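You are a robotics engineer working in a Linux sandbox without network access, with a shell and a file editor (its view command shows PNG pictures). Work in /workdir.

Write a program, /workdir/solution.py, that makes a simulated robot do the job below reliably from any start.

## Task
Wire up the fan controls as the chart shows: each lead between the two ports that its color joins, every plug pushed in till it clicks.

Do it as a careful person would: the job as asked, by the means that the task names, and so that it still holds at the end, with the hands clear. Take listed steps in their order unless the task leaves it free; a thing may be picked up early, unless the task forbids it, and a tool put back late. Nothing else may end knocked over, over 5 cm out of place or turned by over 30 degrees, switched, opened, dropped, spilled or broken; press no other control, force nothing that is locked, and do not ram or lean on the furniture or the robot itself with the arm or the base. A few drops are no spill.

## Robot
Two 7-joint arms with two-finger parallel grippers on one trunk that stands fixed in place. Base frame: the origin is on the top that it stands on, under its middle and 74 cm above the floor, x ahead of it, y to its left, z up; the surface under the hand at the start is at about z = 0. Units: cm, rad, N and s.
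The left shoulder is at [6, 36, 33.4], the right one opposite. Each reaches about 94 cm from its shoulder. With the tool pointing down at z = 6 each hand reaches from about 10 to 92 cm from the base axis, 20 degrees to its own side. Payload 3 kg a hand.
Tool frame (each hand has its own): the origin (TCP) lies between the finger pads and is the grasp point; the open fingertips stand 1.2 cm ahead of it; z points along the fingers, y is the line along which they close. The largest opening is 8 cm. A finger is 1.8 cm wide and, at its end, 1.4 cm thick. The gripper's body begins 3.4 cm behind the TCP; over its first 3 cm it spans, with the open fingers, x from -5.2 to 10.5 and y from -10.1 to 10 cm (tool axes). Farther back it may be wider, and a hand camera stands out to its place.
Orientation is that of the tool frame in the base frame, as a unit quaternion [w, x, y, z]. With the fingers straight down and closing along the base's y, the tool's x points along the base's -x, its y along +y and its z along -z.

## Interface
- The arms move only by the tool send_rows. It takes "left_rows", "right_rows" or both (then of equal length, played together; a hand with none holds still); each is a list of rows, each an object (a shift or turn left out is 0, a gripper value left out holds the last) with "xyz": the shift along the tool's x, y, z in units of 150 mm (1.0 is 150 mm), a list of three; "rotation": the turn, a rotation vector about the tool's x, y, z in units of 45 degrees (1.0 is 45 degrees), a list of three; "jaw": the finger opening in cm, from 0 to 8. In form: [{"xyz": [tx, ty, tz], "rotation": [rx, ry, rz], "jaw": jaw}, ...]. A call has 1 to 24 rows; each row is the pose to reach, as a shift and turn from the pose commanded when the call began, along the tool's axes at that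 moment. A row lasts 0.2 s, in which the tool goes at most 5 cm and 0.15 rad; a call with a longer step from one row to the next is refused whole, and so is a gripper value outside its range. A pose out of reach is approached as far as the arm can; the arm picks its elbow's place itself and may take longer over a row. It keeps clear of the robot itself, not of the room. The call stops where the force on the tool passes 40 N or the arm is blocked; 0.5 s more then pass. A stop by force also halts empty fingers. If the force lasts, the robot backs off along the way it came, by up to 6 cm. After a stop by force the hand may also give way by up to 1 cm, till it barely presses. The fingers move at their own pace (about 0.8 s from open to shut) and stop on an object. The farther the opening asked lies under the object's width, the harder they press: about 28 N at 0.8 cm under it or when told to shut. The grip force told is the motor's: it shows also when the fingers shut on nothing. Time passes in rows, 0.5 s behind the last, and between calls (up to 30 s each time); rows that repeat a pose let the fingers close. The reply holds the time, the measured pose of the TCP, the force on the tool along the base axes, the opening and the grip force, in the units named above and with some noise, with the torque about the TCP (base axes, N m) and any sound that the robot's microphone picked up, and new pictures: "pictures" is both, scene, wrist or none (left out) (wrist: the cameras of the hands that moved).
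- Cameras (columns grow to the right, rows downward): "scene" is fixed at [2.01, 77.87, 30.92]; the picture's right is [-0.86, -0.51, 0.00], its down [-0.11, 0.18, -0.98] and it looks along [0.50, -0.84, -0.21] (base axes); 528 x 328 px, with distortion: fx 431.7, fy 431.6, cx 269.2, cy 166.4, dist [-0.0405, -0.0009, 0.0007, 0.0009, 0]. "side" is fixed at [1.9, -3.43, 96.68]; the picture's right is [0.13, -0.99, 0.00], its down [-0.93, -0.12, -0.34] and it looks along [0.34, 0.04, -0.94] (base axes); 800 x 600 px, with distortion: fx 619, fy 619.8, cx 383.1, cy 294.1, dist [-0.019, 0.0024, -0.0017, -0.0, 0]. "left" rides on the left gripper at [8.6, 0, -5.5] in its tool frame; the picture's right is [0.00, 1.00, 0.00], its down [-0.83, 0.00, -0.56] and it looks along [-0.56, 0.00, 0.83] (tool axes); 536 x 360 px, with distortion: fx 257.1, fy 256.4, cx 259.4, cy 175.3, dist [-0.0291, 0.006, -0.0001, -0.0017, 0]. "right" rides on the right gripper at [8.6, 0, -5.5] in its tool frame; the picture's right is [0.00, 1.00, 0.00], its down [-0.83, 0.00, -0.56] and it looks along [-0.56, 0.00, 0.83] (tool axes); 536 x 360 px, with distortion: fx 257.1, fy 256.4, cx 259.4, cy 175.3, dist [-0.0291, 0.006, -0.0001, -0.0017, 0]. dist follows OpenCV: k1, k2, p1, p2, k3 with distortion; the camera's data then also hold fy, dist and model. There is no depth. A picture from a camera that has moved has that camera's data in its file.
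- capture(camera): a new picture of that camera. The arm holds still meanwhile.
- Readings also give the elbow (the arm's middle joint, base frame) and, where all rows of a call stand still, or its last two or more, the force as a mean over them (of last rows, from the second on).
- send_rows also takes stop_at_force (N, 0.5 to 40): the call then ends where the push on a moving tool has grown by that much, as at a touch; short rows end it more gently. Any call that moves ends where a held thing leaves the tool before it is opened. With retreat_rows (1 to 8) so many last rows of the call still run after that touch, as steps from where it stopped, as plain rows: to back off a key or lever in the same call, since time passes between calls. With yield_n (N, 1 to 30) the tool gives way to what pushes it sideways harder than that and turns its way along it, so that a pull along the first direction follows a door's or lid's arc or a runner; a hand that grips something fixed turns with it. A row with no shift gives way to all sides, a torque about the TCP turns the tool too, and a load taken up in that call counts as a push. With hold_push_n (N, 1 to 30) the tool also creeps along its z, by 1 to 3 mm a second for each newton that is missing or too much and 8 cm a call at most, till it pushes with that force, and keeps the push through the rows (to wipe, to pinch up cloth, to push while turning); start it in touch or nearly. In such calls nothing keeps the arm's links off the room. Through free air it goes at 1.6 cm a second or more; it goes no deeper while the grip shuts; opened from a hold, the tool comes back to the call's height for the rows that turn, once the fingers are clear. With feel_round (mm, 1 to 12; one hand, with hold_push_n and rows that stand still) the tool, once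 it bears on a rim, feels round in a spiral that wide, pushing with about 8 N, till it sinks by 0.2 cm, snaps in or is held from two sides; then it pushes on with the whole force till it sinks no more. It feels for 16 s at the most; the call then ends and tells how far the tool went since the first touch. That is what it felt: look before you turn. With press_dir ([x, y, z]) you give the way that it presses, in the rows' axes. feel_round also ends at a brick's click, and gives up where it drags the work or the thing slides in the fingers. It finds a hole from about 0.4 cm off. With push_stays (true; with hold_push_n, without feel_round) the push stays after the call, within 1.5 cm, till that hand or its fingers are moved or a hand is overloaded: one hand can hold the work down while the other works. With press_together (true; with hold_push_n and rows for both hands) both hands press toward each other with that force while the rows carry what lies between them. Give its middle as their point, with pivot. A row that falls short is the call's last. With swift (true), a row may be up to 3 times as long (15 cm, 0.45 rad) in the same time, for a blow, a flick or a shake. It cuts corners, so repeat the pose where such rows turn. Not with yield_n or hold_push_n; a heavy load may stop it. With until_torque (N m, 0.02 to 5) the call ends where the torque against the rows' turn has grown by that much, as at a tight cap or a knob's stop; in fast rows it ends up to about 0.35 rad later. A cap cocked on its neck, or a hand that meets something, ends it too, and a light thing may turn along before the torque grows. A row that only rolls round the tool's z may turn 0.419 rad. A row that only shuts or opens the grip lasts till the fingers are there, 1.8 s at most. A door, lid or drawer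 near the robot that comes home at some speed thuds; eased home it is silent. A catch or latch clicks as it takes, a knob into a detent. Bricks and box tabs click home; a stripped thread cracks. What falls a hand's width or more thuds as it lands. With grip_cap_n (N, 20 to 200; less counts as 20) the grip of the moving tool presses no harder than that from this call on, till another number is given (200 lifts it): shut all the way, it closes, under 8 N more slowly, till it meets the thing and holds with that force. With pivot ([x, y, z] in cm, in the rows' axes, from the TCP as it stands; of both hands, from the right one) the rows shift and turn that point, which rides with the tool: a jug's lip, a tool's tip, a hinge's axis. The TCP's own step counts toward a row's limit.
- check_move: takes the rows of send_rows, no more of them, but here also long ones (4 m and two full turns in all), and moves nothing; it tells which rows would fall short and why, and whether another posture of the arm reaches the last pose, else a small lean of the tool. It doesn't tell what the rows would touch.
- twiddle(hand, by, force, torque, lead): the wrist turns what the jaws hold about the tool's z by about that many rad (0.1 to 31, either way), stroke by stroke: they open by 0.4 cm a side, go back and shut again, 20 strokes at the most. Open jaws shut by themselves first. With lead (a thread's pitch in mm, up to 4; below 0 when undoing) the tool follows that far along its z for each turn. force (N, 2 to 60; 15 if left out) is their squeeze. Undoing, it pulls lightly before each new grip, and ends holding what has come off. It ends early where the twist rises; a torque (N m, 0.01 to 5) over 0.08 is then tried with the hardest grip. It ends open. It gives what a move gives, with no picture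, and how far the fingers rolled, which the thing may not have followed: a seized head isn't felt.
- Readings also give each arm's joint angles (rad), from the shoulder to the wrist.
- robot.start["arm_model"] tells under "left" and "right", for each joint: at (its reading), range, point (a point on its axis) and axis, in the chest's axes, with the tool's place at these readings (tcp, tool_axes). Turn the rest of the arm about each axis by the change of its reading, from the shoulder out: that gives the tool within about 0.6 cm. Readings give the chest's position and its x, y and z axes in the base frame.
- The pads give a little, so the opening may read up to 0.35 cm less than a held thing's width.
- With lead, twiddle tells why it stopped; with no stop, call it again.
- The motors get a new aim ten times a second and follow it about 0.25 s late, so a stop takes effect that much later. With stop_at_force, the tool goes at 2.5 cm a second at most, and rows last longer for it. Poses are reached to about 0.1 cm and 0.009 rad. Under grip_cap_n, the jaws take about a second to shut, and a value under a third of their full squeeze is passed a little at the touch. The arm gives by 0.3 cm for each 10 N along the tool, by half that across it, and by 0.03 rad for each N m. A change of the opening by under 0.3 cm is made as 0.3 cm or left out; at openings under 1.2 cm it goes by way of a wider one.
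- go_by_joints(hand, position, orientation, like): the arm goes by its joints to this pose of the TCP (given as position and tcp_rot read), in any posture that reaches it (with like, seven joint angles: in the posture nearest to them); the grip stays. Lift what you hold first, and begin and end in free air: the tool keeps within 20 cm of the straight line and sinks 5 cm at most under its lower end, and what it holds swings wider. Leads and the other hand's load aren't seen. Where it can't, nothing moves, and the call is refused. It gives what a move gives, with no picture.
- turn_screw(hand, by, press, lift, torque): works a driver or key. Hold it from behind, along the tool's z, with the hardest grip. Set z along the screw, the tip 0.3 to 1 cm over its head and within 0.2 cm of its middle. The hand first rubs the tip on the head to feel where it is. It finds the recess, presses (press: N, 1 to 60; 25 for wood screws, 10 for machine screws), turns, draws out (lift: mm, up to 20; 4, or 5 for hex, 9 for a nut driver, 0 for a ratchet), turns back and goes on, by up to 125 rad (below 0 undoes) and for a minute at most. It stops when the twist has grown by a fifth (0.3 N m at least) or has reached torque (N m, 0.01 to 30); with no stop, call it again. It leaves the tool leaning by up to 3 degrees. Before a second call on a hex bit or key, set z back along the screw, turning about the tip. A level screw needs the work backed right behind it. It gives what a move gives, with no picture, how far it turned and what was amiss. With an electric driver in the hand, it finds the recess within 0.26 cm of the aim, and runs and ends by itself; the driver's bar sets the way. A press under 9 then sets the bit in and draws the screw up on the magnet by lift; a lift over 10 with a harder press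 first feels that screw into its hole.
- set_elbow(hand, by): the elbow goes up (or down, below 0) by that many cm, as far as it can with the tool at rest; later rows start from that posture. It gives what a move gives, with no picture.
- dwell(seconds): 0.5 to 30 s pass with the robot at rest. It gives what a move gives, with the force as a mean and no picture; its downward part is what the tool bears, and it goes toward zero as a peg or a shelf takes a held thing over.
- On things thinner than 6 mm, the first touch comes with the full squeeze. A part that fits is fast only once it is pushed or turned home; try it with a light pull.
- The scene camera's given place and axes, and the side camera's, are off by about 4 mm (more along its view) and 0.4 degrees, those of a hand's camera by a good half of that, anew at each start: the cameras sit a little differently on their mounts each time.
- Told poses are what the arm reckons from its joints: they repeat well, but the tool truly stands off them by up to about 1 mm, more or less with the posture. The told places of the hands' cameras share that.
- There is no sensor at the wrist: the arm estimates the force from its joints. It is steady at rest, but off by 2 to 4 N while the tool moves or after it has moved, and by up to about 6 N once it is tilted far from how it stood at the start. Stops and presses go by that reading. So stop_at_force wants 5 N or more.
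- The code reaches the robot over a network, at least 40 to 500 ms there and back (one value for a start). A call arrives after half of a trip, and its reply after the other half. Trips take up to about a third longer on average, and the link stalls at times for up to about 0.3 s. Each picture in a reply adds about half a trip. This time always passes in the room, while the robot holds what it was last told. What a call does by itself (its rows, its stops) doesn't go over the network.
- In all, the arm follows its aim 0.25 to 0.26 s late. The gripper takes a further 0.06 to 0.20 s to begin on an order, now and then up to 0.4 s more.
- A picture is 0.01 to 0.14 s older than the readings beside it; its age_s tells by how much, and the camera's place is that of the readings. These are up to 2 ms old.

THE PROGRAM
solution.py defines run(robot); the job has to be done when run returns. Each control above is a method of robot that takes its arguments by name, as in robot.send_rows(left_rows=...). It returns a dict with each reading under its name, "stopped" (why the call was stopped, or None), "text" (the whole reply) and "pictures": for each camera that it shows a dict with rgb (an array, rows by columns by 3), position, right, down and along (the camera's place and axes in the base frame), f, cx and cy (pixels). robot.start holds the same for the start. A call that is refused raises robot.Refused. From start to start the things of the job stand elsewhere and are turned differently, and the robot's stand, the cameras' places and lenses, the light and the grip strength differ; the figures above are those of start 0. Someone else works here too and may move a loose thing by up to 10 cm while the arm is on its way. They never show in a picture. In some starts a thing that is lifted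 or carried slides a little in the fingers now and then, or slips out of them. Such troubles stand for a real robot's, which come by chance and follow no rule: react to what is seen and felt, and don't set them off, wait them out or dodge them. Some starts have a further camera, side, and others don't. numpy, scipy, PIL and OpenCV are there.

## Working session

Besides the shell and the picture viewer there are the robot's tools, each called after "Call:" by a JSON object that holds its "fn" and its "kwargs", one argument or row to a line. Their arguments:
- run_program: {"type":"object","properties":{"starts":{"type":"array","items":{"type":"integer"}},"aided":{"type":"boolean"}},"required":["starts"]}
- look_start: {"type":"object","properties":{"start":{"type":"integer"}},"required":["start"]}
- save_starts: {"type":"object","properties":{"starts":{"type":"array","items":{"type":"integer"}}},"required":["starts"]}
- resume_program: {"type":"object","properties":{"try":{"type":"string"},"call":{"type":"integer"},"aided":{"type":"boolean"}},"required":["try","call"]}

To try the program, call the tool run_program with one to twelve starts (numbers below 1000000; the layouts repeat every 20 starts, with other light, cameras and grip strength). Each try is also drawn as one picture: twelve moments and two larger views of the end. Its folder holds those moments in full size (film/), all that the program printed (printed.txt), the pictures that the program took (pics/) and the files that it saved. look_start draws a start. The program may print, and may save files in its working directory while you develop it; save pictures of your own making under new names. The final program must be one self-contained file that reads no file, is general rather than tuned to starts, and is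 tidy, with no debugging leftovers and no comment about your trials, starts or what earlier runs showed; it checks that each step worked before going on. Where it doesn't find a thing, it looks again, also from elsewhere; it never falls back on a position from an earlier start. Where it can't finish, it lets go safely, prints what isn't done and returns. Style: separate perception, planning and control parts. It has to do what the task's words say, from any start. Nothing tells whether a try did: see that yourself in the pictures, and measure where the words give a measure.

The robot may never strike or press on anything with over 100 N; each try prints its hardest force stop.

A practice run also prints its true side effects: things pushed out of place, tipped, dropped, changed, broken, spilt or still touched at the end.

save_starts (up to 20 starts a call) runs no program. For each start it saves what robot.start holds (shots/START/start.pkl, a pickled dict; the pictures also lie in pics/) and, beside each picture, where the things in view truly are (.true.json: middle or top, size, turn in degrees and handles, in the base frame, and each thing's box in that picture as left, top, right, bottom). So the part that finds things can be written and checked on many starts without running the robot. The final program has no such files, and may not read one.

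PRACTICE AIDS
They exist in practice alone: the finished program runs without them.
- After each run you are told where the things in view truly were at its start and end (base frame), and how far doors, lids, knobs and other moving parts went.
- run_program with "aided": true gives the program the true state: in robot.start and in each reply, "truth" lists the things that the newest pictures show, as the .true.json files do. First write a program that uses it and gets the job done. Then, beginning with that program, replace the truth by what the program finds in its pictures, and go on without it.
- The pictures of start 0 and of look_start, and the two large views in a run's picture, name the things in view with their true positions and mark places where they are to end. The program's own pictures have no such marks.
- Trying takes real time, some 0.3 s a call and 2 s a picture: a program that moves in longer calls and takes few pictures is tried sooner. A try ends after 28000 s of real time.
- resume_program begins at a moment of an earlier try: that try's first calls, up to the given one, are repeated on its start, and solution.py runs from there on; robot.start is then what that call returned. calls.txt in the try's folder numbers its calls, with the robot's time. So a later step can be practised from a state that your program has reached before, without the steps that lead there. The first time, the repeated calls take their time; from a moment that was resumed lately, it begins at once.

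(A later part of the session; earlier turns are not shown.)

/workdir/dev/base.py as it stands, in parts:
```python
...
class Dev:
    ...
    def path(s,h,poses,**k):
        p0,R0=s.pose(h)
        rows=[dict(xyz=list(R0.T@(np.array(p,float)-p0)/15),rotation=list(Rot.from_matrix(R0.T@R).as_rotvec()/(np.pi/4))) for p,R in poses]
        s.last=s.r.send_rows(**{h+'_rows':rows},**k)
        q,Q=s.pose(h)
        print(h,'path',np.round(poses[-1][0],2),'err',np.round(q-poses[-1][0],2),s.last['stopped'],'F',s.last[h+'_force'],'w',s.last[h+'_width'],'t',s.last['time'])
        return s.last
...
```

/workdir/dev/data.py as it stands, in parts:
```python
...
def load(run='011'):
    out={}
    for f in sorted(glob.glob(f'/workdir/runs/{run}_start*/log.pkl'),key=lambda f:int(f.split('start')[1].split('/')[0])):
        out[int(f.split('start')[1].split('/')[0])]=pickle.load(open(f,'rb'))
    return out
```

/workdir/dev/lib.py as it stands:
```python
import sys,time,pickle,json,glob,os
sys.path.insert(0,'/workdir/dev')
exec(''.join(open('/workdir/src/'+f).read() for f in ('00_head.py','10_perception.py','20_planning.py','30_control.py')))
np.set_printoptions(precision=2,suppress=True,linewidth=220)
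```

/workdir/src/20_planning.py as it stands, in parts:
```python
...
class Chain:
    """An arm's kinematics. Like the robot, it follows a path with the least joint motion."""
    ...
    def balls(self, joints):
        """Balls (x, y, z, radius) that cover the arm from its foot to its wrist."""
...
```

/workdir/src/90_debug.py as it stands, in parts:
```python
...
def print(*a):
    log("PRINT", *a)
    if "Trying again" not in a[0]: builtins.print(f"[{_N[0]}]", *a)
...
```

View /workdir/runs/025_start29/film.png

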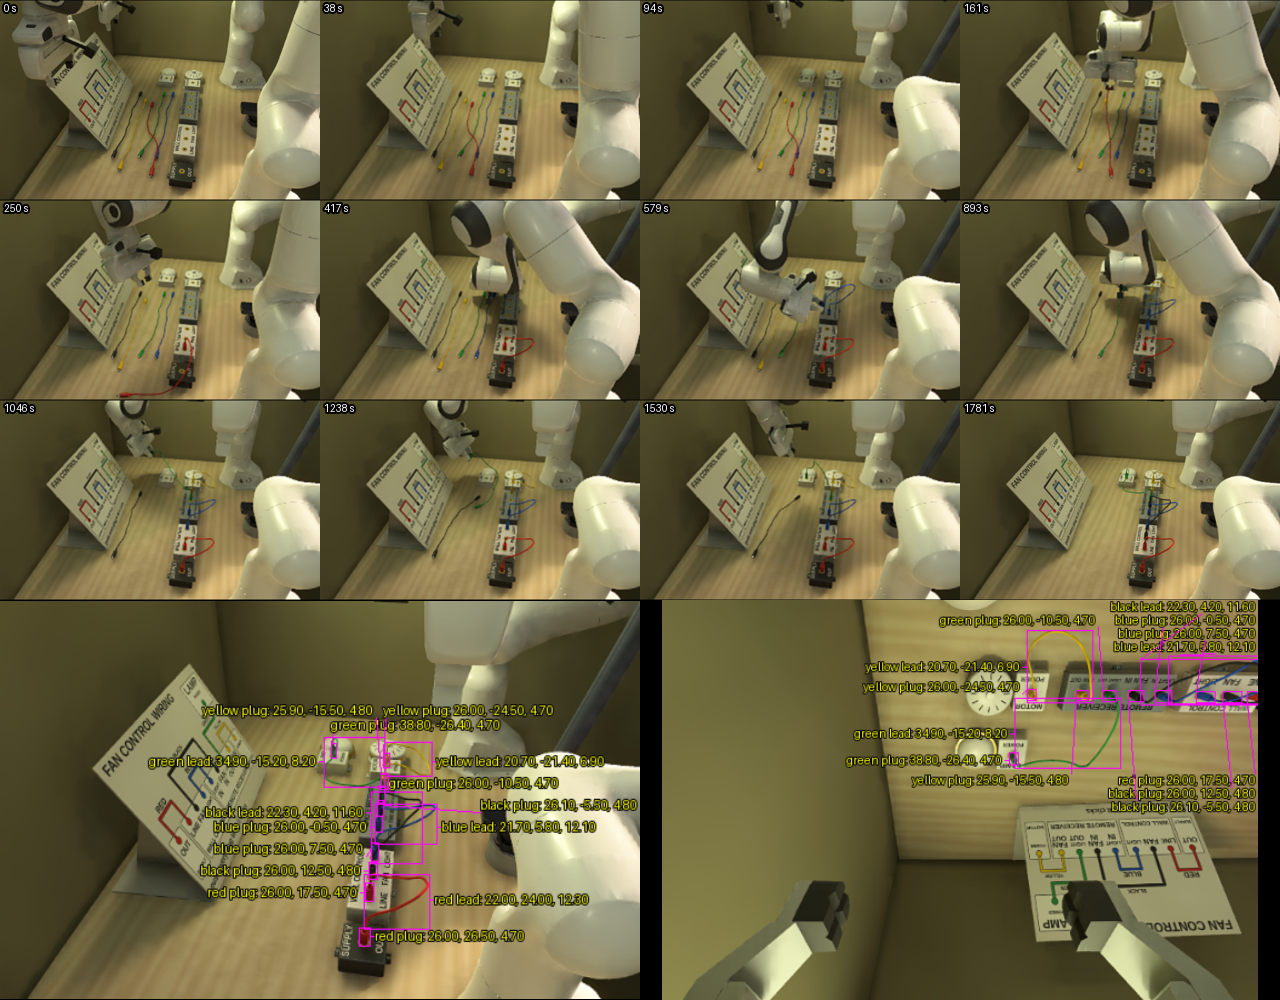

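```bash
cd /workdir && grep -B3 -A4 "^\[435\]" runs/025_start22/dbg.txt | cut -c1-420; grep -B5 -A2 "^\[456\]" runs/025_start31/dbg.txt | cut -c1-330; grep hauled runs/025_start{22,31}/dbg.txt | cut -c1-400; cat > /tmp/c.py <<'E'
import sys; sys.path.insert(0,'/workdir/dev')
from runlib import *
for f in sorted(glob.glob('/workdir/runs/02[25]_*/dbg.pkl'),key=lambda f:int(f.split('start')[1].split('/')[0])):
    st=pickle.load(open(f,'rb'))['start']; o=[]
    for n in ('scene','side'):
        if n in st['pictures']:
            p=np.array(st['pictures'][n]['position']); d=[]
            for h in ('left','right'):
                ch=Chain(st,h); b=ch.balls(ch.rest); d.append((np.linalg.norm(b[:,:3]-p,axis=1)-b[:,3]).min())
            o.append(f'{n} {p.round(0)} gap {min(d):.1f}')
    print(f.split('/')[3],*o)
print(b.round(0))
E
python /tmp/c.py
```

```text
[387]     seated: [('gre', [38.8, -31.5, 4.7], 1)]
[387] MOVE cpu 0.8 right cost 14.9 black [48.26 11.26  0.41] yaw 102 dip 0 m 0.82 -> free [0. 0.] [-10.67  -7.  ] open 6.3
[407]    haul [50.53 -2.61] [array([50.53, -2.61,  1.74]), array([ 49.43, -21.62,   1.74]), array([ 51.6 , -24.65,   1.74]), array([ 51.39, -42.15,   1.74]), array([ 47.99, -34.11,  30.74])] helper [-2.4  2.5 27.7] w 0.35
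[435]    heard None stopped stopped in row 2 (right hand): the held thing left the tool; the commanded pose is now the measured one
[435]    stop at [ 51.63 -27.53   1.71] [-1. -0.] force [ 4.5 17.9  1. ] -> [ 1.3 -0.4  1. ] guard None
[436]    hauled to [ 51.59 -26.59   1.72] helper [ 3.3 -1.5  2.3] w 0.0 1 2 2 1 2 1 2 1 2 1 2 1 1 0 1 1 1 3 7 8 7 5 5 6 7 14 18 1 2
[442] PRINT Trying again: the lead is stuck
[450] SURVEY right t=1026 cpu 3.4 filled [0, 1, 3, 4, 6, 7, 8, 9] chart [54.26  2.76] 2.9 views [446, 448, 450]
[450]     black [ 66.89 -18.3    0.65] yaw 158 dip 2 m 0.78
[453]    heard None stopped stopped in row 6 (right hand): the force on the tool changed by as much as was asked; the commanded pose now lies on the row's line, as far along as t
[453]    stop at [ 41.04 -10.65   2.04] [ 80. -18.] force [-1.1 -0.7 -0.2] -> [-1.2  0.4  1.8] guard 8
[454]    heard None stopped stopped in row 2 (right hand): the force on the tool changed by as much as was asked; the commanded pose now lies on the row's line, as far along as t
[454]    stop at [ 41.05 -10.62   2.02] [ 80. -18.] force [-1.2  0.4  1.8] -> [-1.2 -1.4  2.4] guard 8
[455] PRINT Trying again: the fingers came down on something
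[456]    heard None stopped stopped in row 4 (right hand): the arm was blocked (forearm on something outside); the commanded pose is now the measured one
[456]    stop at [ 40.83 -10.44  20.19] [ 80. -18.] force [-0.9 -0.6 -2.3] -> [-1.2 -1.8  0.6] guard None
[463] SURVEY right t=1031 cpu 1.7 filled [0, 1, 2, 3, 4, 5, 8] chart [54.76  6.38] 4.0 views [459, 461, 463]
[463]     seated: []
runs/025_start22/dbg.txt:[436]    hauled to [ 51.59 -26.59   1.72] helper [ 3.3 -1.5  2.3] w 0.0 1 2 2 1 2 1 2 1 2 1 2 1 1 0 1 1 1 3 7 8 7 5 5 6 7 14 18 1 2
runs/025_start22/dbg.txt:[525]    hauled to [ 48.7  -32.41  30.76] helper [ 0.  -4.8 23.8] w 0.27 2 2 2 0 1 0 1 1 1 1 0 2 2 1 2 2 1 1 1 7 11 17 1 1 2 1 1 1 1 1 0 0 1 2 1 0 1 2 1 2 0 1 1 0 2 0 1 1 1 2 1 1 0 1 1 1
runs/025_start31/dbg.txt:[386]    hauled to [ 51.27 -31.77  30.61] helper [-0.6 -0.3 30.9] w 0.13 0 3 3 3 2 1 1 2 8 16 20 23 22 5 3 10 18 17 16 1 1 1 1 0 0 1 2 1 1 1 1 1 2 2 2 1 1 0 1 1 1 2 2 2 1 2 2 1 1 2 1 2 1 1 1 1 1 2 2 2 1 1 2 2 1 1
022_start0 scene [ 2. 78. 31.] gap 31.1 side [ 2. -3. 97.] gap 32.7
022_start1 scene [31. 76. 64.] gap 37.5 side [ 10. -12. 104.] gap 31.6
022_start2 scene [-9.  0. 90.] gap 34.1 side [ 49.  -3. 102.] gap 49.4
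022_start4 scene [10. 78. 39.] gap 31.7 side [ 10.   2. 100.] gap 35.1
022_start8 scene [15. 71. 63.] gap 29.0 side [ 21.  -1. 104.] gap 39.0
022_start10 scene [15. 75. 32.] gap 29.4 side [ 11. -10. 103.] gap 31.3
022_start11 scene [ 27.   4. 103.] gap 38.4 side [ 3. 60. 71.] gap 18.4
022_start13 scene [17. 75. 37.] gap 29.6 side [13.  0. 99.] gap 35.1
022_start14 scene [ 6. 69. 67.] gap 26.3 side [ 48.   0. 106.] gap 52.3
022_start15 scene [18. 56. 81.] gap 15.1 side [ 12.  -6. 101.] gap 32.4
025_start22 scene [13. 74. 39.] gap 27.6 side [ 13. -18. 100.] gap 25.5
025_start23 scene [ 36.  92. 102.] gap 60.6 side [  5.  17. 103.] gap 29.0
025_start25 scene [11. 99. 89.] gap 57.8 side [  2.   3. 102.] gap 36.4
025_start26 scene [ 8. 67. 69.] gap 23.9 side [  4. -15.  98.] gap 26.3
025_start27 scene [23. 74. 62.] gap 34.1 side [-1.  3. 98.] gap 34.8
025_start29 scene [24. 75. 65.] gap 33.6 side [  7.  -5. 103.] gap 34.9
025_start31 scene [57. 96. 84.] gap 69.0 side [ 12. -15.  99.] gap 25.6
025_start32 scene [13. 64. 64.] gap 21.5 side [14.  6. 96.] gap 28.8
025_start36 scene [-9. -0. 90.] gap 34.2 side [ 33.  -7. 104.] gap 39.2
025_start37 scene [21. 75. 61.] gap 33.9 side [ 11.   7. 103.] gap 33.3
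025_start38 scene [ 6. 70. 69.] gap 26.9 side [  2.  -4. 100.] gap 34.9
025_start39 scene [-14.  37.  76.] gap 6.0 side [ 14. -10. 105.] gap 33.2
[[ 12. -39.  73.   5.]
 [ 13. -31.  73.   5.]
 [  4. -29.  70.   4.]
 [ -3. -33.  67.   5.]
 [ -9. -37.  65.   6.]
 [-17. -37.  62.   6.]
 [-21. -32.  52.   6.]
 [-21. -40.  52.   6.]
 [ -9. -36.  39.   8.]
 [  6. -36.  33.  11.]
 [  6. -36.  18.   8.]
 [  6. -36.   4.  11.]]
```

View /workdir/runs/025_start39/film.png

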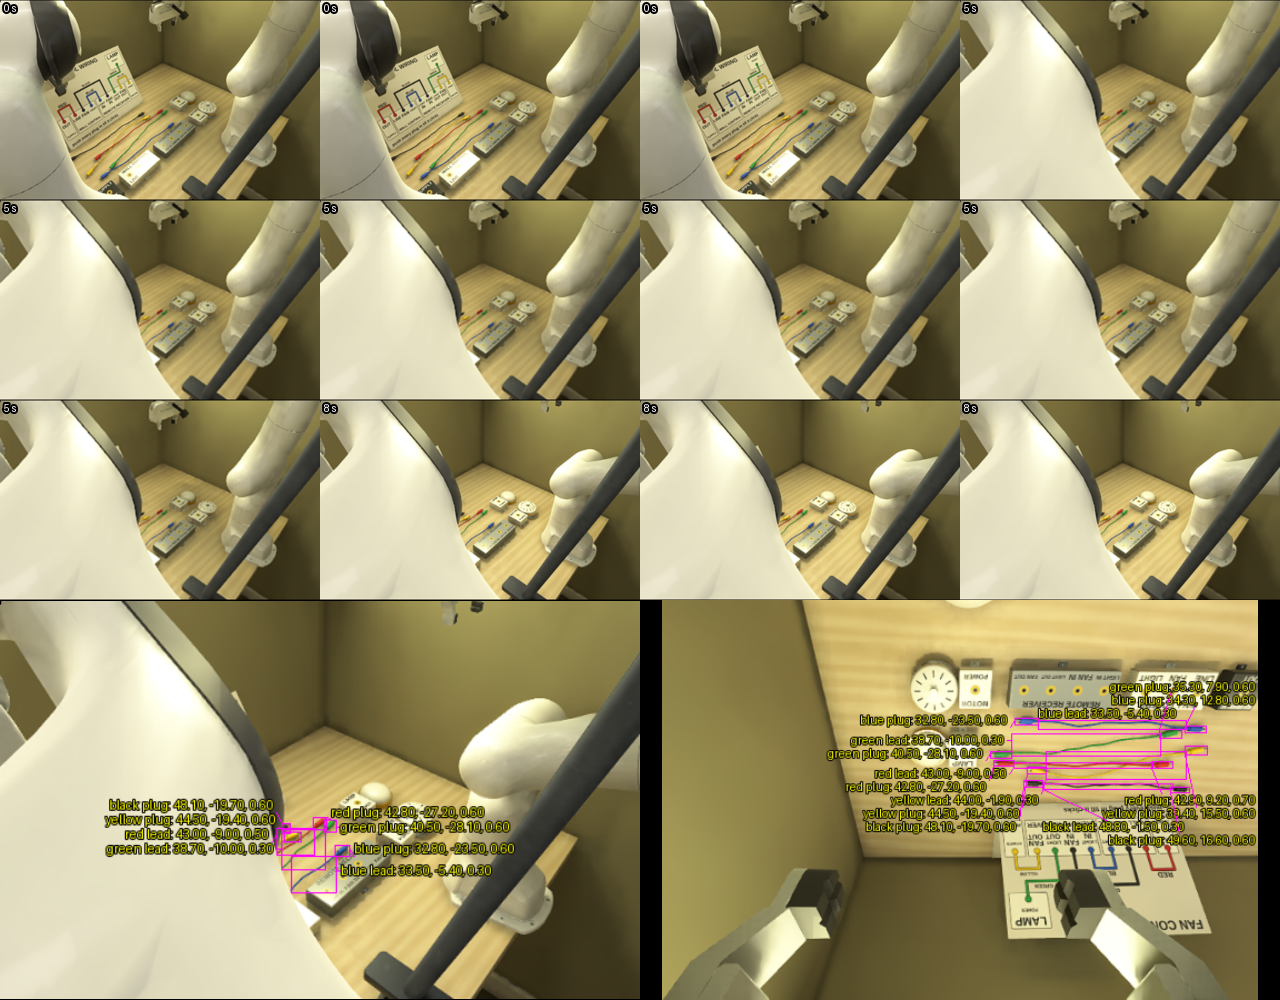

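```bash
cd /workdir; ls; wc -l src/*.py solution.py; cat build.sh; ls runs | tail -20
```

```text
__pycache__
build.sh
dev
pics
runs
shots
solution.py
src
start0
tmp
   129 src/00_head.py
   536 src/10_perception.py
   814 src/20_planning.py
   502 src/30_control.py
    97 src/90_debug.py
  2078 solution.py
  4156 total
#!/bin/bash
cd /workdir
if [ "$1" = final ]; then cat src/00_head.py src/10_perception.py src/20_planning.py src/30_control.py > solution.py
else cat src/00_head.py src/10_perception.py src/20_planning.py src/30_control.py src/90_debug.py $2 > solution.py; fi
python -m py_compile solution.py && wc -l solution.py
022_start13
022_start14
022_start15
022_start2
022_start4
022_start8
023_start0
024_start1
025_start22
025_start23
025_start25
025_start26
025_start27
025_start29
025_start31
025_start32
025_start36
025_start37
025_start38
025_start39
```

```bash
cd /workdir; cat src/00_head.py; cat src/30_control.py
```

```text
"""Wire up the fan controls as the chart shows.

The hand cameras find the ports, the chart and the plugs. Each plug is taken
from above near its rear end, turned pin down and pushed into a port of its
colour till it clicks. Lengths are in cm, angles in rad and forces in N.
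"""
from contextlib import contextmanager, suppress
from copy import copy
from dataclasses import dataclass, field, replace
from itertools import product

import cv2
import numpy as np
from scipy import ndimage
from scipy.optimize import least_squares
from scipy.spatial.transform import Rotation

rad = np.radians
X, Y, Z = np.eye(3)

# The parts' sizes.
PLUG_RADIUS = 0.65
PLUG_HALF = 1.3                 # half the length of a plug's body
PIN = 0.9
BOOT = 1.0
CABLE_RADIUS = 0.2
BOX_TOP = 3.2
PORT_TOP = 3.4
BOX_HALF_DEPTH = 3.5
PORT_PITCH = 5.0
CHART_HALF_WIDTH = 21.0
CHART_LENGTH = 30.4
CHART_DEPTH = 19.3
CHART_SLOPE = rad(59)

# The ports as the chart lists them: the row from left to right, then the lamp.
PORT_NAMES = ("supply OUT", "wall LINE", "wall FAN", "wall LIGHT", "receiver LIGHT IN",
              "receiver FAN IN", "receiver LIGHT OUT", "receiver FAN OUT", "motor POWER",
              "lamp POWER")
# Each box: its first port, its last port and how far it reaches past them.
BOXES = ((0, 0, 3.5), (1, 3, 2.5), (4, 7, 2.5), (8, 8, 3.0), (9, 9, 3.0))
COLOURS = ("red", "black", "blue", "green", "yellow")


# ----------------------------------------------------------------------------
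# Geometry
# ----------------------------------------------------------------------------

def unit(vector):
    return np.asarray(vector, float) / np.linalg.norm(vector)


def heading(angle):
    return np.array([np.cos(angle), np.sin(angle), 0.0])


def bearing(vector):
    return np.arctan2(vector[1], vector[0])


def wrap(angle):
    return (angle + np.pi) % (2 * np.pi) - np.pi


def across(axis):
    """Two unit vectors at right angles to the axis and to each other."""
    first = unit(np.cross(axis, Z if abs(axis[2]) < 0.8 else X))
    return first, np.cross(axis, first)


def grid(*ranges):
    return np.array(list(product(*ranges)), float)


def box_distance(points, low, high):
    """Signed distance from points to a box that lies along their axes."""
    gap = np.maximum(np.subtract(low, points), np.subtract(points, high))
    return np.linalg.norm(np.maximum(gap, 0), axis=-1) + np.minimum(gap.max(axis=-1), 0)


@dataclass
class Plug:
    colour: str
    centre: np.ndarray
    axis: np.ndarray            # from the cable towards the pin
    match: float = 0.0

    @property
    def tip(self):
        return self.centre + (PLUG_HALF + PIN) * self.axis

    @property
    def rear(self):
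        return self.centre - PLUG_HALF * self.axis

    @property
    def slant(self):
        """For a plug in the tool's frame, its angle to the fingers."""
        return np.arctan2(-self.axis[0], self.axis[2])


@dataclass
class Chart:
    foot: np.ndarray            # the middle of the board's lower edge
    yaw: float

    @property
    def axes(self):
        """Rows: away from the robot, to the left, up."""
        return np.array([heading(self.yaw), heading(self.yaw + np.pi / 2), Z])

    def face(self, left, up):
        """Points on the board, so far left of its middle and so far up its slope."""
        left, up = np.broadcast_arrays(left, up)
        local = np.stack([up * np.cos(CHART_SLOPE), left, up * np.sin(CHART_SLOPE)], axis=-1)
        return self.foot + local @ self.axes

    def corners(self):
        sides = (-CHART_HALF_WIDTH, CHART_HALF_WIDTH)
        board = grid(sides, (0, CHART_LENGTH))
        base = self.foot + grid((CHART_DEPTH,), sides, (0,)) @ self.axes
        return np.vstack([self.face(*board.T), base])

    def distance(self, points):
        ahead, left, up = np.moveaxis((points - self.foot) @ self.axes.T, -1, 0)
        front = up * np.cos(CHART_SLOPE) - ahead * np.sin(CHART_SLOPE)
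        body = np.maximum.reduce([front, up - CHART_LENGTH * np.sin(CHART_SLOPE), -ahead])
        side = np.abs(left) - CHART_HALF_WIDTH
        return np.where(np.minimum(body, side) > 0, np.hypot(body, side), np.maximum(body, side))


# ----------------------------------------------------------------------------
# Control
# ----------------------------------------------------------------------------

GUARD = 12                      # the push at which a careful move stops
HARDEST = 33                    # the most that is put into a push or a pull
# Where to try for a hole, along the fingers and across them.
SEARCH = ((0, 0), (0.18, 0), (-0.18, 0), (0, 0.18), (0, -0.18), (0.38, 0), (-0.38, 0))


class Setback(Exception):
    """A step didn't work; the job goes on from a fresh look."""


def row(shift, turn=(0, 0, 0)):
    """A shift and a turn along the tool's axes, in the robot's units."""
    return {"xyz": list(np.divide(shift, 15)), "rotation": list(np.divide(turn, rad(45)))}


class Arm:
    """One arm, with its gripper and its camera."""

    def __init__(self, job, hand):
        self.job, self.hand, self.side = job, hand, SIDES[hand]
        self.chain = Chain(job.readings, hand)
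        self.mount = self.tint = None

    def read(self, name):
        return np.array(self.job.readings[f"{self.hand}_{name}"], float)

    @property
    def axes(self):
        return Rotation.from_quat(np.roll(self.read("tcp_rot"), -1)).as_matrix()

    @property
    def pose(self):
        axes = self.axes
        yaw = yaw_for(self.side, bearing(axes[:, 1]) - np.pi / 2)
        return np.array([*self.read("position"), yaw, np.arctan2(axes[2, 0], -axes[2, 2])])

    @property
    def mover(self):
        return Mover(self.chain, self.read("joint angles"), self.pose)

    def send(self, rows, **options):
        self.job.note(self.job.robot.send_rows(**{f"{self.hand}_rows": rows}, **options))
        return self.job.readings["stopped"]

    def rows_to(self, poses):
        position, axes = self.read("position"), self.axes
        return [row((pose[:3] - position) @ axes, Rotation.from_matrix(axes.T @ attitude(pose)).as_rotvec())
                for pose in poses]

    def follow(self, poses, opening=None, step=4.0, turn=0.11, **options):
        """Go through the poses in free air."""
        path = fill_in([self.pose, *poses], step, turn)[1:]
        for first in range(0, len(path), 22):
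            part = path[first:first + 22]
            rows = self.rows_to(part)
            if opening is not None:
                rows[0]["jaw"] = opening
            stopped = self.send(rows, **options)
            error = self.pose - part[-1]
            if stopped or np.linalg.norm(error[:3]) > 0.6 or np.abs(wrap(error[3:])).max() > 0.04:
                raise Setback(f"the {self.hand} arm was held up: {stopped or 'it fell short'}")

    def creep(self, poses, step=2.0, force=GUARD):
        """Go slowly through the poses, and stop at a touch."""
        self.follow(poses, step=step, turn=0.08, stop_at_force=force)

    def feel(self, pose, step=0.4):
        """Go slowly to the pose, or till the hand touches something twice."""
        for _ in range(2):
            with suppress(Setback):
                return self.creep([pose], step, 8)

    def swing_to(self, pose, joints):
        """Go to the pose by the joints, ending in a posture like that one."""
        self.job.note(self.job.robot.go_by_joints(
            hand=self.hand, position=list(pose[:3]), like=list(joints),
            orientation=list(np.roll(Rotation.from_matrix(attitude(pose)).as_quat(), 1))))

    def nudge(self, shift, count=2):
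        """Shift the commanded pose, whatever the hand bears on."""
        return self.send([row(shift @ self.axes)] * count)

    def bear_down(self, force, reach):
        """Go down in small steps till the hand presses with that force."""
        free, lowest = self.read("force")[2], self.pose[2] - reach
        while self.read("force")[2] - free < force:
            if self.nudge(-0.25 * Z) or self.pose[2] < lowest:
                raise Setback("the hand finds nothing to press on")

    def haul(self, poses):
        """Pull a lead through the poses in short steps. If it is stuck, go back down till it is slack."""
        def step(start, end):
            shift, turn = (end - start)[:3] @ attitude(start), Rotation.from_matrix(attitude(start).T @ attitude(end))
            stopped = self.send([row(part * shift, part * turn.as_rotvec()) for part in (0.5, 1)])
            return np.inf if stopped else np.linalg.norm(self.read("force") - free)

        free, path = self.read("force"), fill_in([self.pose, *poses], step=1.0, turn=0.05)
        low = path[:, 2] < 4
        for index in range(1, len(path)):
            if step(path[index - 1], path[index]) > (HARDEST if low[index] else GUARD):
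                for back in range(index, 0, -1):
                    if step(path[back], path[back - 1]) < 5 and low[back]:
                        break
                raise Setback("the lead is stuck")

    @property
    def holds_plug(self):
        return 1.0 < self.read("width") < 1.4

    def in_hand(self, plug):
        """The plug in the tool's frame, once the fingers have shut on it."""
        return Plug(plug.colour, (plug.centre - self.read("position")) @ self.axes * (1, 0, 1),
                    unit(plug.axis @ self.axes * (1, 0, 1)))

    def set_jaw(self, opening):
        self.send([{"jaw": opening}])
        return float(self.read("width"))

    def look(self):
        picture = self.job.robot.capture(camera=self.hand)["pictures"][self.hand]
        view = View(picture, self.read("position"), self.axes, float(self.read("width")), self.tint)
        if self.mount is not None:
            view.remount(self.mount)
        return view


class Job:
    def __init__(self, robot):
        self.robot, self.readings = robot, robot.start
        self.arms = {hand: Arm(self, hand) for hand in SIDES}
        self.arm = self.arms["left"]
        self.cameras = [np.append(picture["position"], 9) for name, picture
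                        in robot.start["pictures"].items() if name not in SIDES]
        self.scene = None
        self.sounds = ""

    def note(self, reply):
        self.readings = reply
        self.sounds += str(reply.get("heard") or "")

    def other(self, arm):
        return next(each for each in self.arms.values() if each is not arm)

    def room(self, arm=None, parked=False):
        """What this arm must keep clear of, the other one being where it is or parked."""
        other = self.other(arm or self.arm)
        joints = other.chain.rest if parked else other.read("joint angles")
        tcp, tool, _, _ = other.chain.forward(joints)
        hand = [np.append(tcp + tool @ point, 7) for point in ((0, -6, -5), (0, 6, -5), (6, 0, -6), (0, 0, -22))]
        balls = [*self.cameras, *other.chain.balls(joints), *hand]
        scene = self.scene
        return Room(balls, scene.ports, scene.chart, scene.filled) if scene else Room(balls)

    def travel(self, goal, opening=None):
        width = opening if opening is not None else float(self.arm.read("width"))
        path, _ = self.arm.mover.route(self.room(), goal, width)
        if path is None:
            raise Setback(f"the {self.arm.hand} arm finds no free way")
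        self.arm.follow(path, opening)

    def park(self, arm):
        """Take the arm out of the other's way, into the same posture each time."""
        ups = [np.array([*arm.pose[:2], max(arm.pose[2], height), *arm.pose[3:]]) for height in (36, 30)]
        path, _ = arm.mover.first(self.room(arm), [[up] for up in ups], 8)
        with suppress(Setback):
            arm.follow(path or ups[-1:], 8)
        arm.swing_to(park_pose(arm.side), arm.chain.rest)

    def use(self, hand):
        if self.arm.hand != hand:
            self.park(self.arm)
            self.arm = self.arms[hand]

    def views_from(self, poses, opening=8):
        views = []
        for pose in sorted(poses, key=lambda pose: pose[1], reverse=self.arm.pose[1] > 0):
            if self.arm.mover.route(self.room(), pose)[0]:
                self.travel(pose, opening)
                views.append(self.arm.look())
        return views

    def get_ready(self):
        """Find the ports and the chart, read the chart and get to know both cameras."""
        for arm in self.arms.values():
            self.park(arm)
        views = self.views_from(survey_poses(self.arm.side))
        ports, chart = find_ports(views), find_chart(views)
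        if ports is None or chart is None:
            views += self.views_from(search_poses(self.arm.side))
            ports, chart = find_ports(views), find_chart(views)
        if ports is None or chart is None:
            raise Setback("the ports or the chart can't be found")
        self.scene = Scene(ports, (), chart)
        self.learn_camera(views)
        self.scene.wiring = self.read_wiring()
        self.use("right")
        self.learn_camera(self.views_from(survey_poses(self.arm.side)))

    def learn_camera(self, views):
        arm, scene = self.arm, self.scene
        arm.tint = np.median([view.table_tint for view in views], axis=0)
        views = views + self.views_from(calibration_poses(arm.side, scene.ports))
        arm.mount, scene.ports = calibrate(views, scene.ports)

    def read_wiring(self):
        chart = self.scene.chart
        for back, aside, height, lean in ((9, 0, 38, 0), (14, 3, 38, -8), (6, -3, 42, 5), (18, 0, 34, -18)):
            place = chart.foot + (-back, aside, height)
            for view in self.views_from([pose_with(CAMERA, place, 0, rad(lean))]):
                wiring = read_chart(view, find_chart([view], chart) or chart)
                if wiring:
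                    return wiring
        raise Setback("the chart can't be read")

    def survey(self, thorough=False):
        """Look at the whole work: the chart, the seated plugs and the loose ones."""
        scene, side = self.scene, self.arm.side
        self.park(self.arm)
        views = self.views_from(survey_poses(side) + (search_poses(side) if thorough else []))
        scene.chart = find_chart(views, scene.chart) or find_chart(views) or scene.chart
        for view in views:
            view.hide(scene.chart.corners())
        scene.filled = {port for port in scene.filled
                        if not shows_empty(views, scene.wiring[port], scene.ports[port])}
        scene.views, scene.plugs = views, []
        for colour in COLOURS:
            wanted = len(set(scene.ports_of(colour)) - scene.filled)
            if wanted:
                plugs = find_plugs(views, colour, scene.ports[list(scene.filled)])
                scene.plugs += list(filter(scene.is_plausible, plugs))[:wanted]

    def take(self, plug):
        """Look at the plug from close by and grip it. Returns how it is held."""
        arm, room = self.arm, self.room()
        look, _ = plan_taking(arm.mover, room, plug)
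        if look is None:
            raise Setback("the plug is out of reach")
        self.travel(look, GRIP_OPENING)
        views = [arm.look()] + self.scene.views
        plug = self.refind(views, plug)
        above = shifted(grip_pose(arm.side, plug), 3.5 * Z)
        if not arm.mover.after(room, [above]):
            raise Setback("there is no room over the plug")
        arm.creep([above])
        plug = self.refind([arm.look()] + views, plug)
        grip = grip_pose(arm.side, plug)
        if room.hand_room(grip, GRIP_OPENING)[0] < -0.35:
            raise Setback("there is no room round the plug")
        self.come_down(grip)
        return self.grip(plug)

    def refind(self, views, plug):
        """The plug as the first of the views, a fresh one, and the others show it."""
        found = refit(views, plug)
        if fit_plug(views[:1], found, rounds=(0.0,)).match < 0.55:
            raise Setback("the plug is no longer where it was")
        return found

    def come_down(self, pose):
        self.arm.creep([shifted(pose, 2.2 * Z)])
        self.arm.feel(pose)
        if self.arm.pose[2] > pose[2] + 0.5:
            raise Setback("the fingers came down on something")

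    def grip(self, plug):
        width = self.arm.set_jaw(0)
        if not self.arm.holds_plug:
            raise Setback(f"the fingers shut at {width:.2f} cm, which is not the plug")
        return self.arm.in_hand(plug)

    def unplug(self, move):
        """Grip a seated plug and pull it out. Returns how it is held."""
        arm = self.arm
        path, _ = plan_unplugging(arm.mover, self.room().without(move.port), move)
        if path is None:
            raise Setback("the seated plug is out of reach")
        self.travel(path[0], 2.6)
        arm.creep(path[1:], step=1.0)
        hold = self.grip(move.plug)
        free = arm.read("force")[2]
        while arm.pose[2] < path[-1][2] + PIN + 0.4:
            if arm.nudge(0.2 * Z) or free - arm.read("force")[2] > HARDEST or not arm.holds_plug:
                arm.nudge(0.018 * (arm.read("force")[2] - free) * Z)
                raise Setback("the plug doesn't come out")
        self.scene.filled.discard(move.port)
        return hold

    def connect(self, move):
        """Take the plug, carry it to its port and push it home; if that fails, lay it down."""
        arm = self.arm
        hold = self.unplug(move) if move.kind == "reseat" else self.take(move.plug)
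        other_end = move.other_end if move.mate is None else move.mate
        try:
            path, seat = plan_carrying(arm.mover, self.room(), hold, move)
            if path is None:
                raise Setback("the plug can't be brought to its port as it is held")
            for pose in path:
                arm.creep([pose])
                if pose[2] >= HANG_HEIGHT:
                    other_end = move.other_end
            hold = self.look_at_hold(hold, move.port)
            self.push_home(hold, move.port, seat[3])
        except Setback:
            if arm.holds_plug and arm.pose[2] > 2.5:
                self.lay_down(hold, other_end)
            raise
        self.scene.filled.add(move.port)

    def look_at_hold(self, hold, port):
        """See how the plug now sits in the fingers, and where just the port's hole is."""
        arm, ports = self.arm, self.scene.ports
        views = [arm.look()]
        hole = find_hole(views[0], ports[port])
        if hole is not None:
            ports[port] = hole
        arm.creep([shifted(arm.pose, 2.2 * heading(arm.pose[3]) + 0.7 * Z)])
        hold = find_held(views + [arm.look()], hold)
        if not arm.holds_plug:
            raise Setback("the plug has slipped out")
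        return hold

    def push_home(self, hold, port, yaw):
        arm = self.arm
        seat = settle_seat(arm.mover, self.room(), hold, port, yaw)
        if seat is None:
            raise Setback("the plug has turned too far in the fingers")
        ahead, left = heading(seat[3]), heading(seat[3] + np.pi / 2)
        self.sounds = ""
        arm.creep([shifted(seat, 5 * Z)])
        for along, aside in SEARCH:
            arm.creep([hover_poses(shifted(seat, along * ahead + aside * left))[1]], step=0.5)
            if self.press(seat[2]):
                return
            arm.follow([shifted(arm.pose, 0.6 * Z)])
        raise Setback("the plug didn't click")

    def press(self, home):
        """Push down in small steps till the click, then ease off. False if there is none."""
        arm = self.arm
        free, touch, push = arm.read("force")[2], None, 0.0
        while "snap" not in self.sounds:
            stopped = arm.nudge(-0.15 * Z)
            height, push = arm.pose[2] - home, arm.read("force")[2] - free
            beside = touch is not None and push > 9 and height > max(touch - 0.06, 0.4)
            if stopped or beside or push > HARDEST or height < -0.7:
                break
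            if touch is None and push > 2.5:
                touch = height
        clicked = "snap" in self.sounds
        if clicked:
            arm.nudge(-0.12 * Z)
        arm.nudge(0.018 * max(arm.read("force")[2] - free, 0) * Z)
        return clicked

    def lay_down(self, hold, other_end):
        path = plan_laying_down(self.scene, self.arm.mover, self.room(), hold, other_end)
        if path:
            with suppress(Setback):
                self.arm.creep(path[:-1])
                self.arm.feel(path[-1])

    def sweep(self, move):
        """Push a plug aside with the shut fingertips, or grip it and drag it there."""
        arm = self.arm
        stroke = stroke_for(arm.side, move.stroke)
        self.travel(shifted(stroke[0], 8 * Z), move.opening)
        shift = (self.refind([arm.look()] + self.scene.views, move.plug).centre - move.plug.centre) * (1, 1, 0)
        start = shifted(stroke[0], shift)
        if self.room().hand_room(start, move.opening)[0] < -0.35:
            raise Setback("there is no room round the plug")
        self.come_down(start)
        if move.kind == "push":
            arm.feel(shifted(stroke[1], shift + (arm.pose[2] - start[2]) * Z), step=0.5)
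            arm.creep([shifted(arm.pose, 0.5 * unit(stroke[0][:3] - stroke[1][:3]) + 0.3 * Z)])
        elif arm.set_jaw(0) > 0.9:
            with suppress(Setback):
                arm.creep(stroke[1:-1], force=8)
            arm.feel(np.array([*arm.pose[:2], stroke[-1][2], *arm.pose[3:]]))
            arm.set_jaw(min(float(arm.read("width")) + 1.2, 8))

    def free(self, move):
        """Pinch a lead, slide it out of the chart's fold and lay it down before the chart."""
        arm, scene = self.arm, self.scene
        ready, pinching = plan_pinching(arm.mover, self.room(), move)
        self.travel(ready.pose, move.opening)
        arm.swing_to(ready.pose, ready.joints)
        arm.follow([shifted(pinching.pose, 8 * Z)])
        self.come_down(pinching.pose)
        try:
            if not 0.08 < arm.set_jaw(0) < 0.9:
                raise Setback("the fingers missed the lead")
            plan = plan_freeing(arm.mover, self.room(), scene.chart, move.outward)
            if plan is None:
                raise Setback("there is no room to pull the lead out")
            pull, lay = plan
            scene.caught[move.plug.colour] = move.outward
            with self.chart_held():
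                arm.haul(pull)
            if arm.read("width") < 0.08:
                raise Setback("the lead has slipped out")
            del scene.caught[move.plug.colour]
            arm.creep(lay, force=8)
        finally:
            arm.set_jaw(4)

    @contextmanager
    def chart_held(self):
        """The other hand presses on the chart's top edge meanwhile."""
        helper = self.other(self.arm)
        path = plan_steadying(helper.mover, self.room(helper), self.scene.chart)
        if path is None:
            raise Setback("the chart's top edge is out of reach")
        try:
            helper.follow(path[:-1], 0)
            helper.creep(path[-1:])
            helper.bear_down(25, 2.8)
            yield
        finally:
            helper.nudge(1.5 * Z)
            helper.follow([shifted(helper.pose, 5 * Z)])
            self.park(helper)

    def let_go(self):
        """Open the fingers if they hold something and draw the hand clear; back up where it snags."""
        arm, room = self.arm, self.room()
        if 0.2 < arm.read("width") < 1.9:
            arm.set_jaw(2.4)
        start, opening = arm.pose, float(arm.read("width"))
        if start[2] > 20:
            return
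        paths = (retreat_paths(start) if start[4] > rad(45) else []) + rising_paths(start)
        paths = [path for path in paths if arm.mover.after(room, path, opening)] or paths[-1:]
        for path in paths[::max(len(paths) // 4, 1)]:
            try:
                return arm.creep(path)
            except Setback:
                arm.feel(path[0], step=1.0)
        arm.creep(paths[0], force=30)

    def next_move(self, last_resort):
        arms = {self.arm.hand: (self.arm.mover, self.room())}
        for hand, arm in self.arms.items():
            arms.setdefault(hand, (arm.mover, self.room(arm, parked=True)))
        return choose_move(self.scene, arms, last_resort)

    def step(self, idle):
        """Look at the work and make one move. False if there is none to make."""
        scene = self.scene
        self.survey(thorough=idle > 0)
        if not idle and len(scene.filled) + len(scene.plugs) < len(PORT_NAMES):
            self.survey(thorough=True)
        if self.done:
            return True
        move = self.next_move(last_resort=idle > 1)
        if move is None:
            self.use("left" if self.arm.hand == "right" else "right")
            return False
        self.use(move.hand)
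        scene.tried.append((move.kind, move.plug.colour, move.plug.centre))
        try:
            {"free": self.free, "push": self.sweep, "drag": self.sweep}.get(move.kind, self.connect)(move)
        finally:
            self.let_go()
        return True

    @property
    def done(self):
        return self.scene is not None and len(self.scene.filled) == len(PORT_NAMES)

    def work(self):
        self.get_ready()
        idle = 0
        for _ in range(40):
            checking = self.done
            try:
                idle = 0 if self.step(idle) else idle + 1
            except (Setback, self.robot.Refused) as setback:
                print(f"Trying again: {setback}")
            if idle > 3 or (checking and self.done):
                return


def run(robot):
    job = Job(robot)
    try:
        job.work()
    except (Setback, robot.Refused) as problem:
        print(f"Stopped: {problem}")
    try:
        job.let_go()
        job.park(job.arm)
    except (Setback, robot.Refused) as problem:
        print(f"The arm isn't parked: {problem}")
    filled = job.scene.filled if job.scene else set()
    missing = [name for port, name in enumerate(PORT_NAMES) if port not in filled]
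    print("Not plugged in: " + ", ".join(missing) if missing else "All five leads are plugged in.")
```

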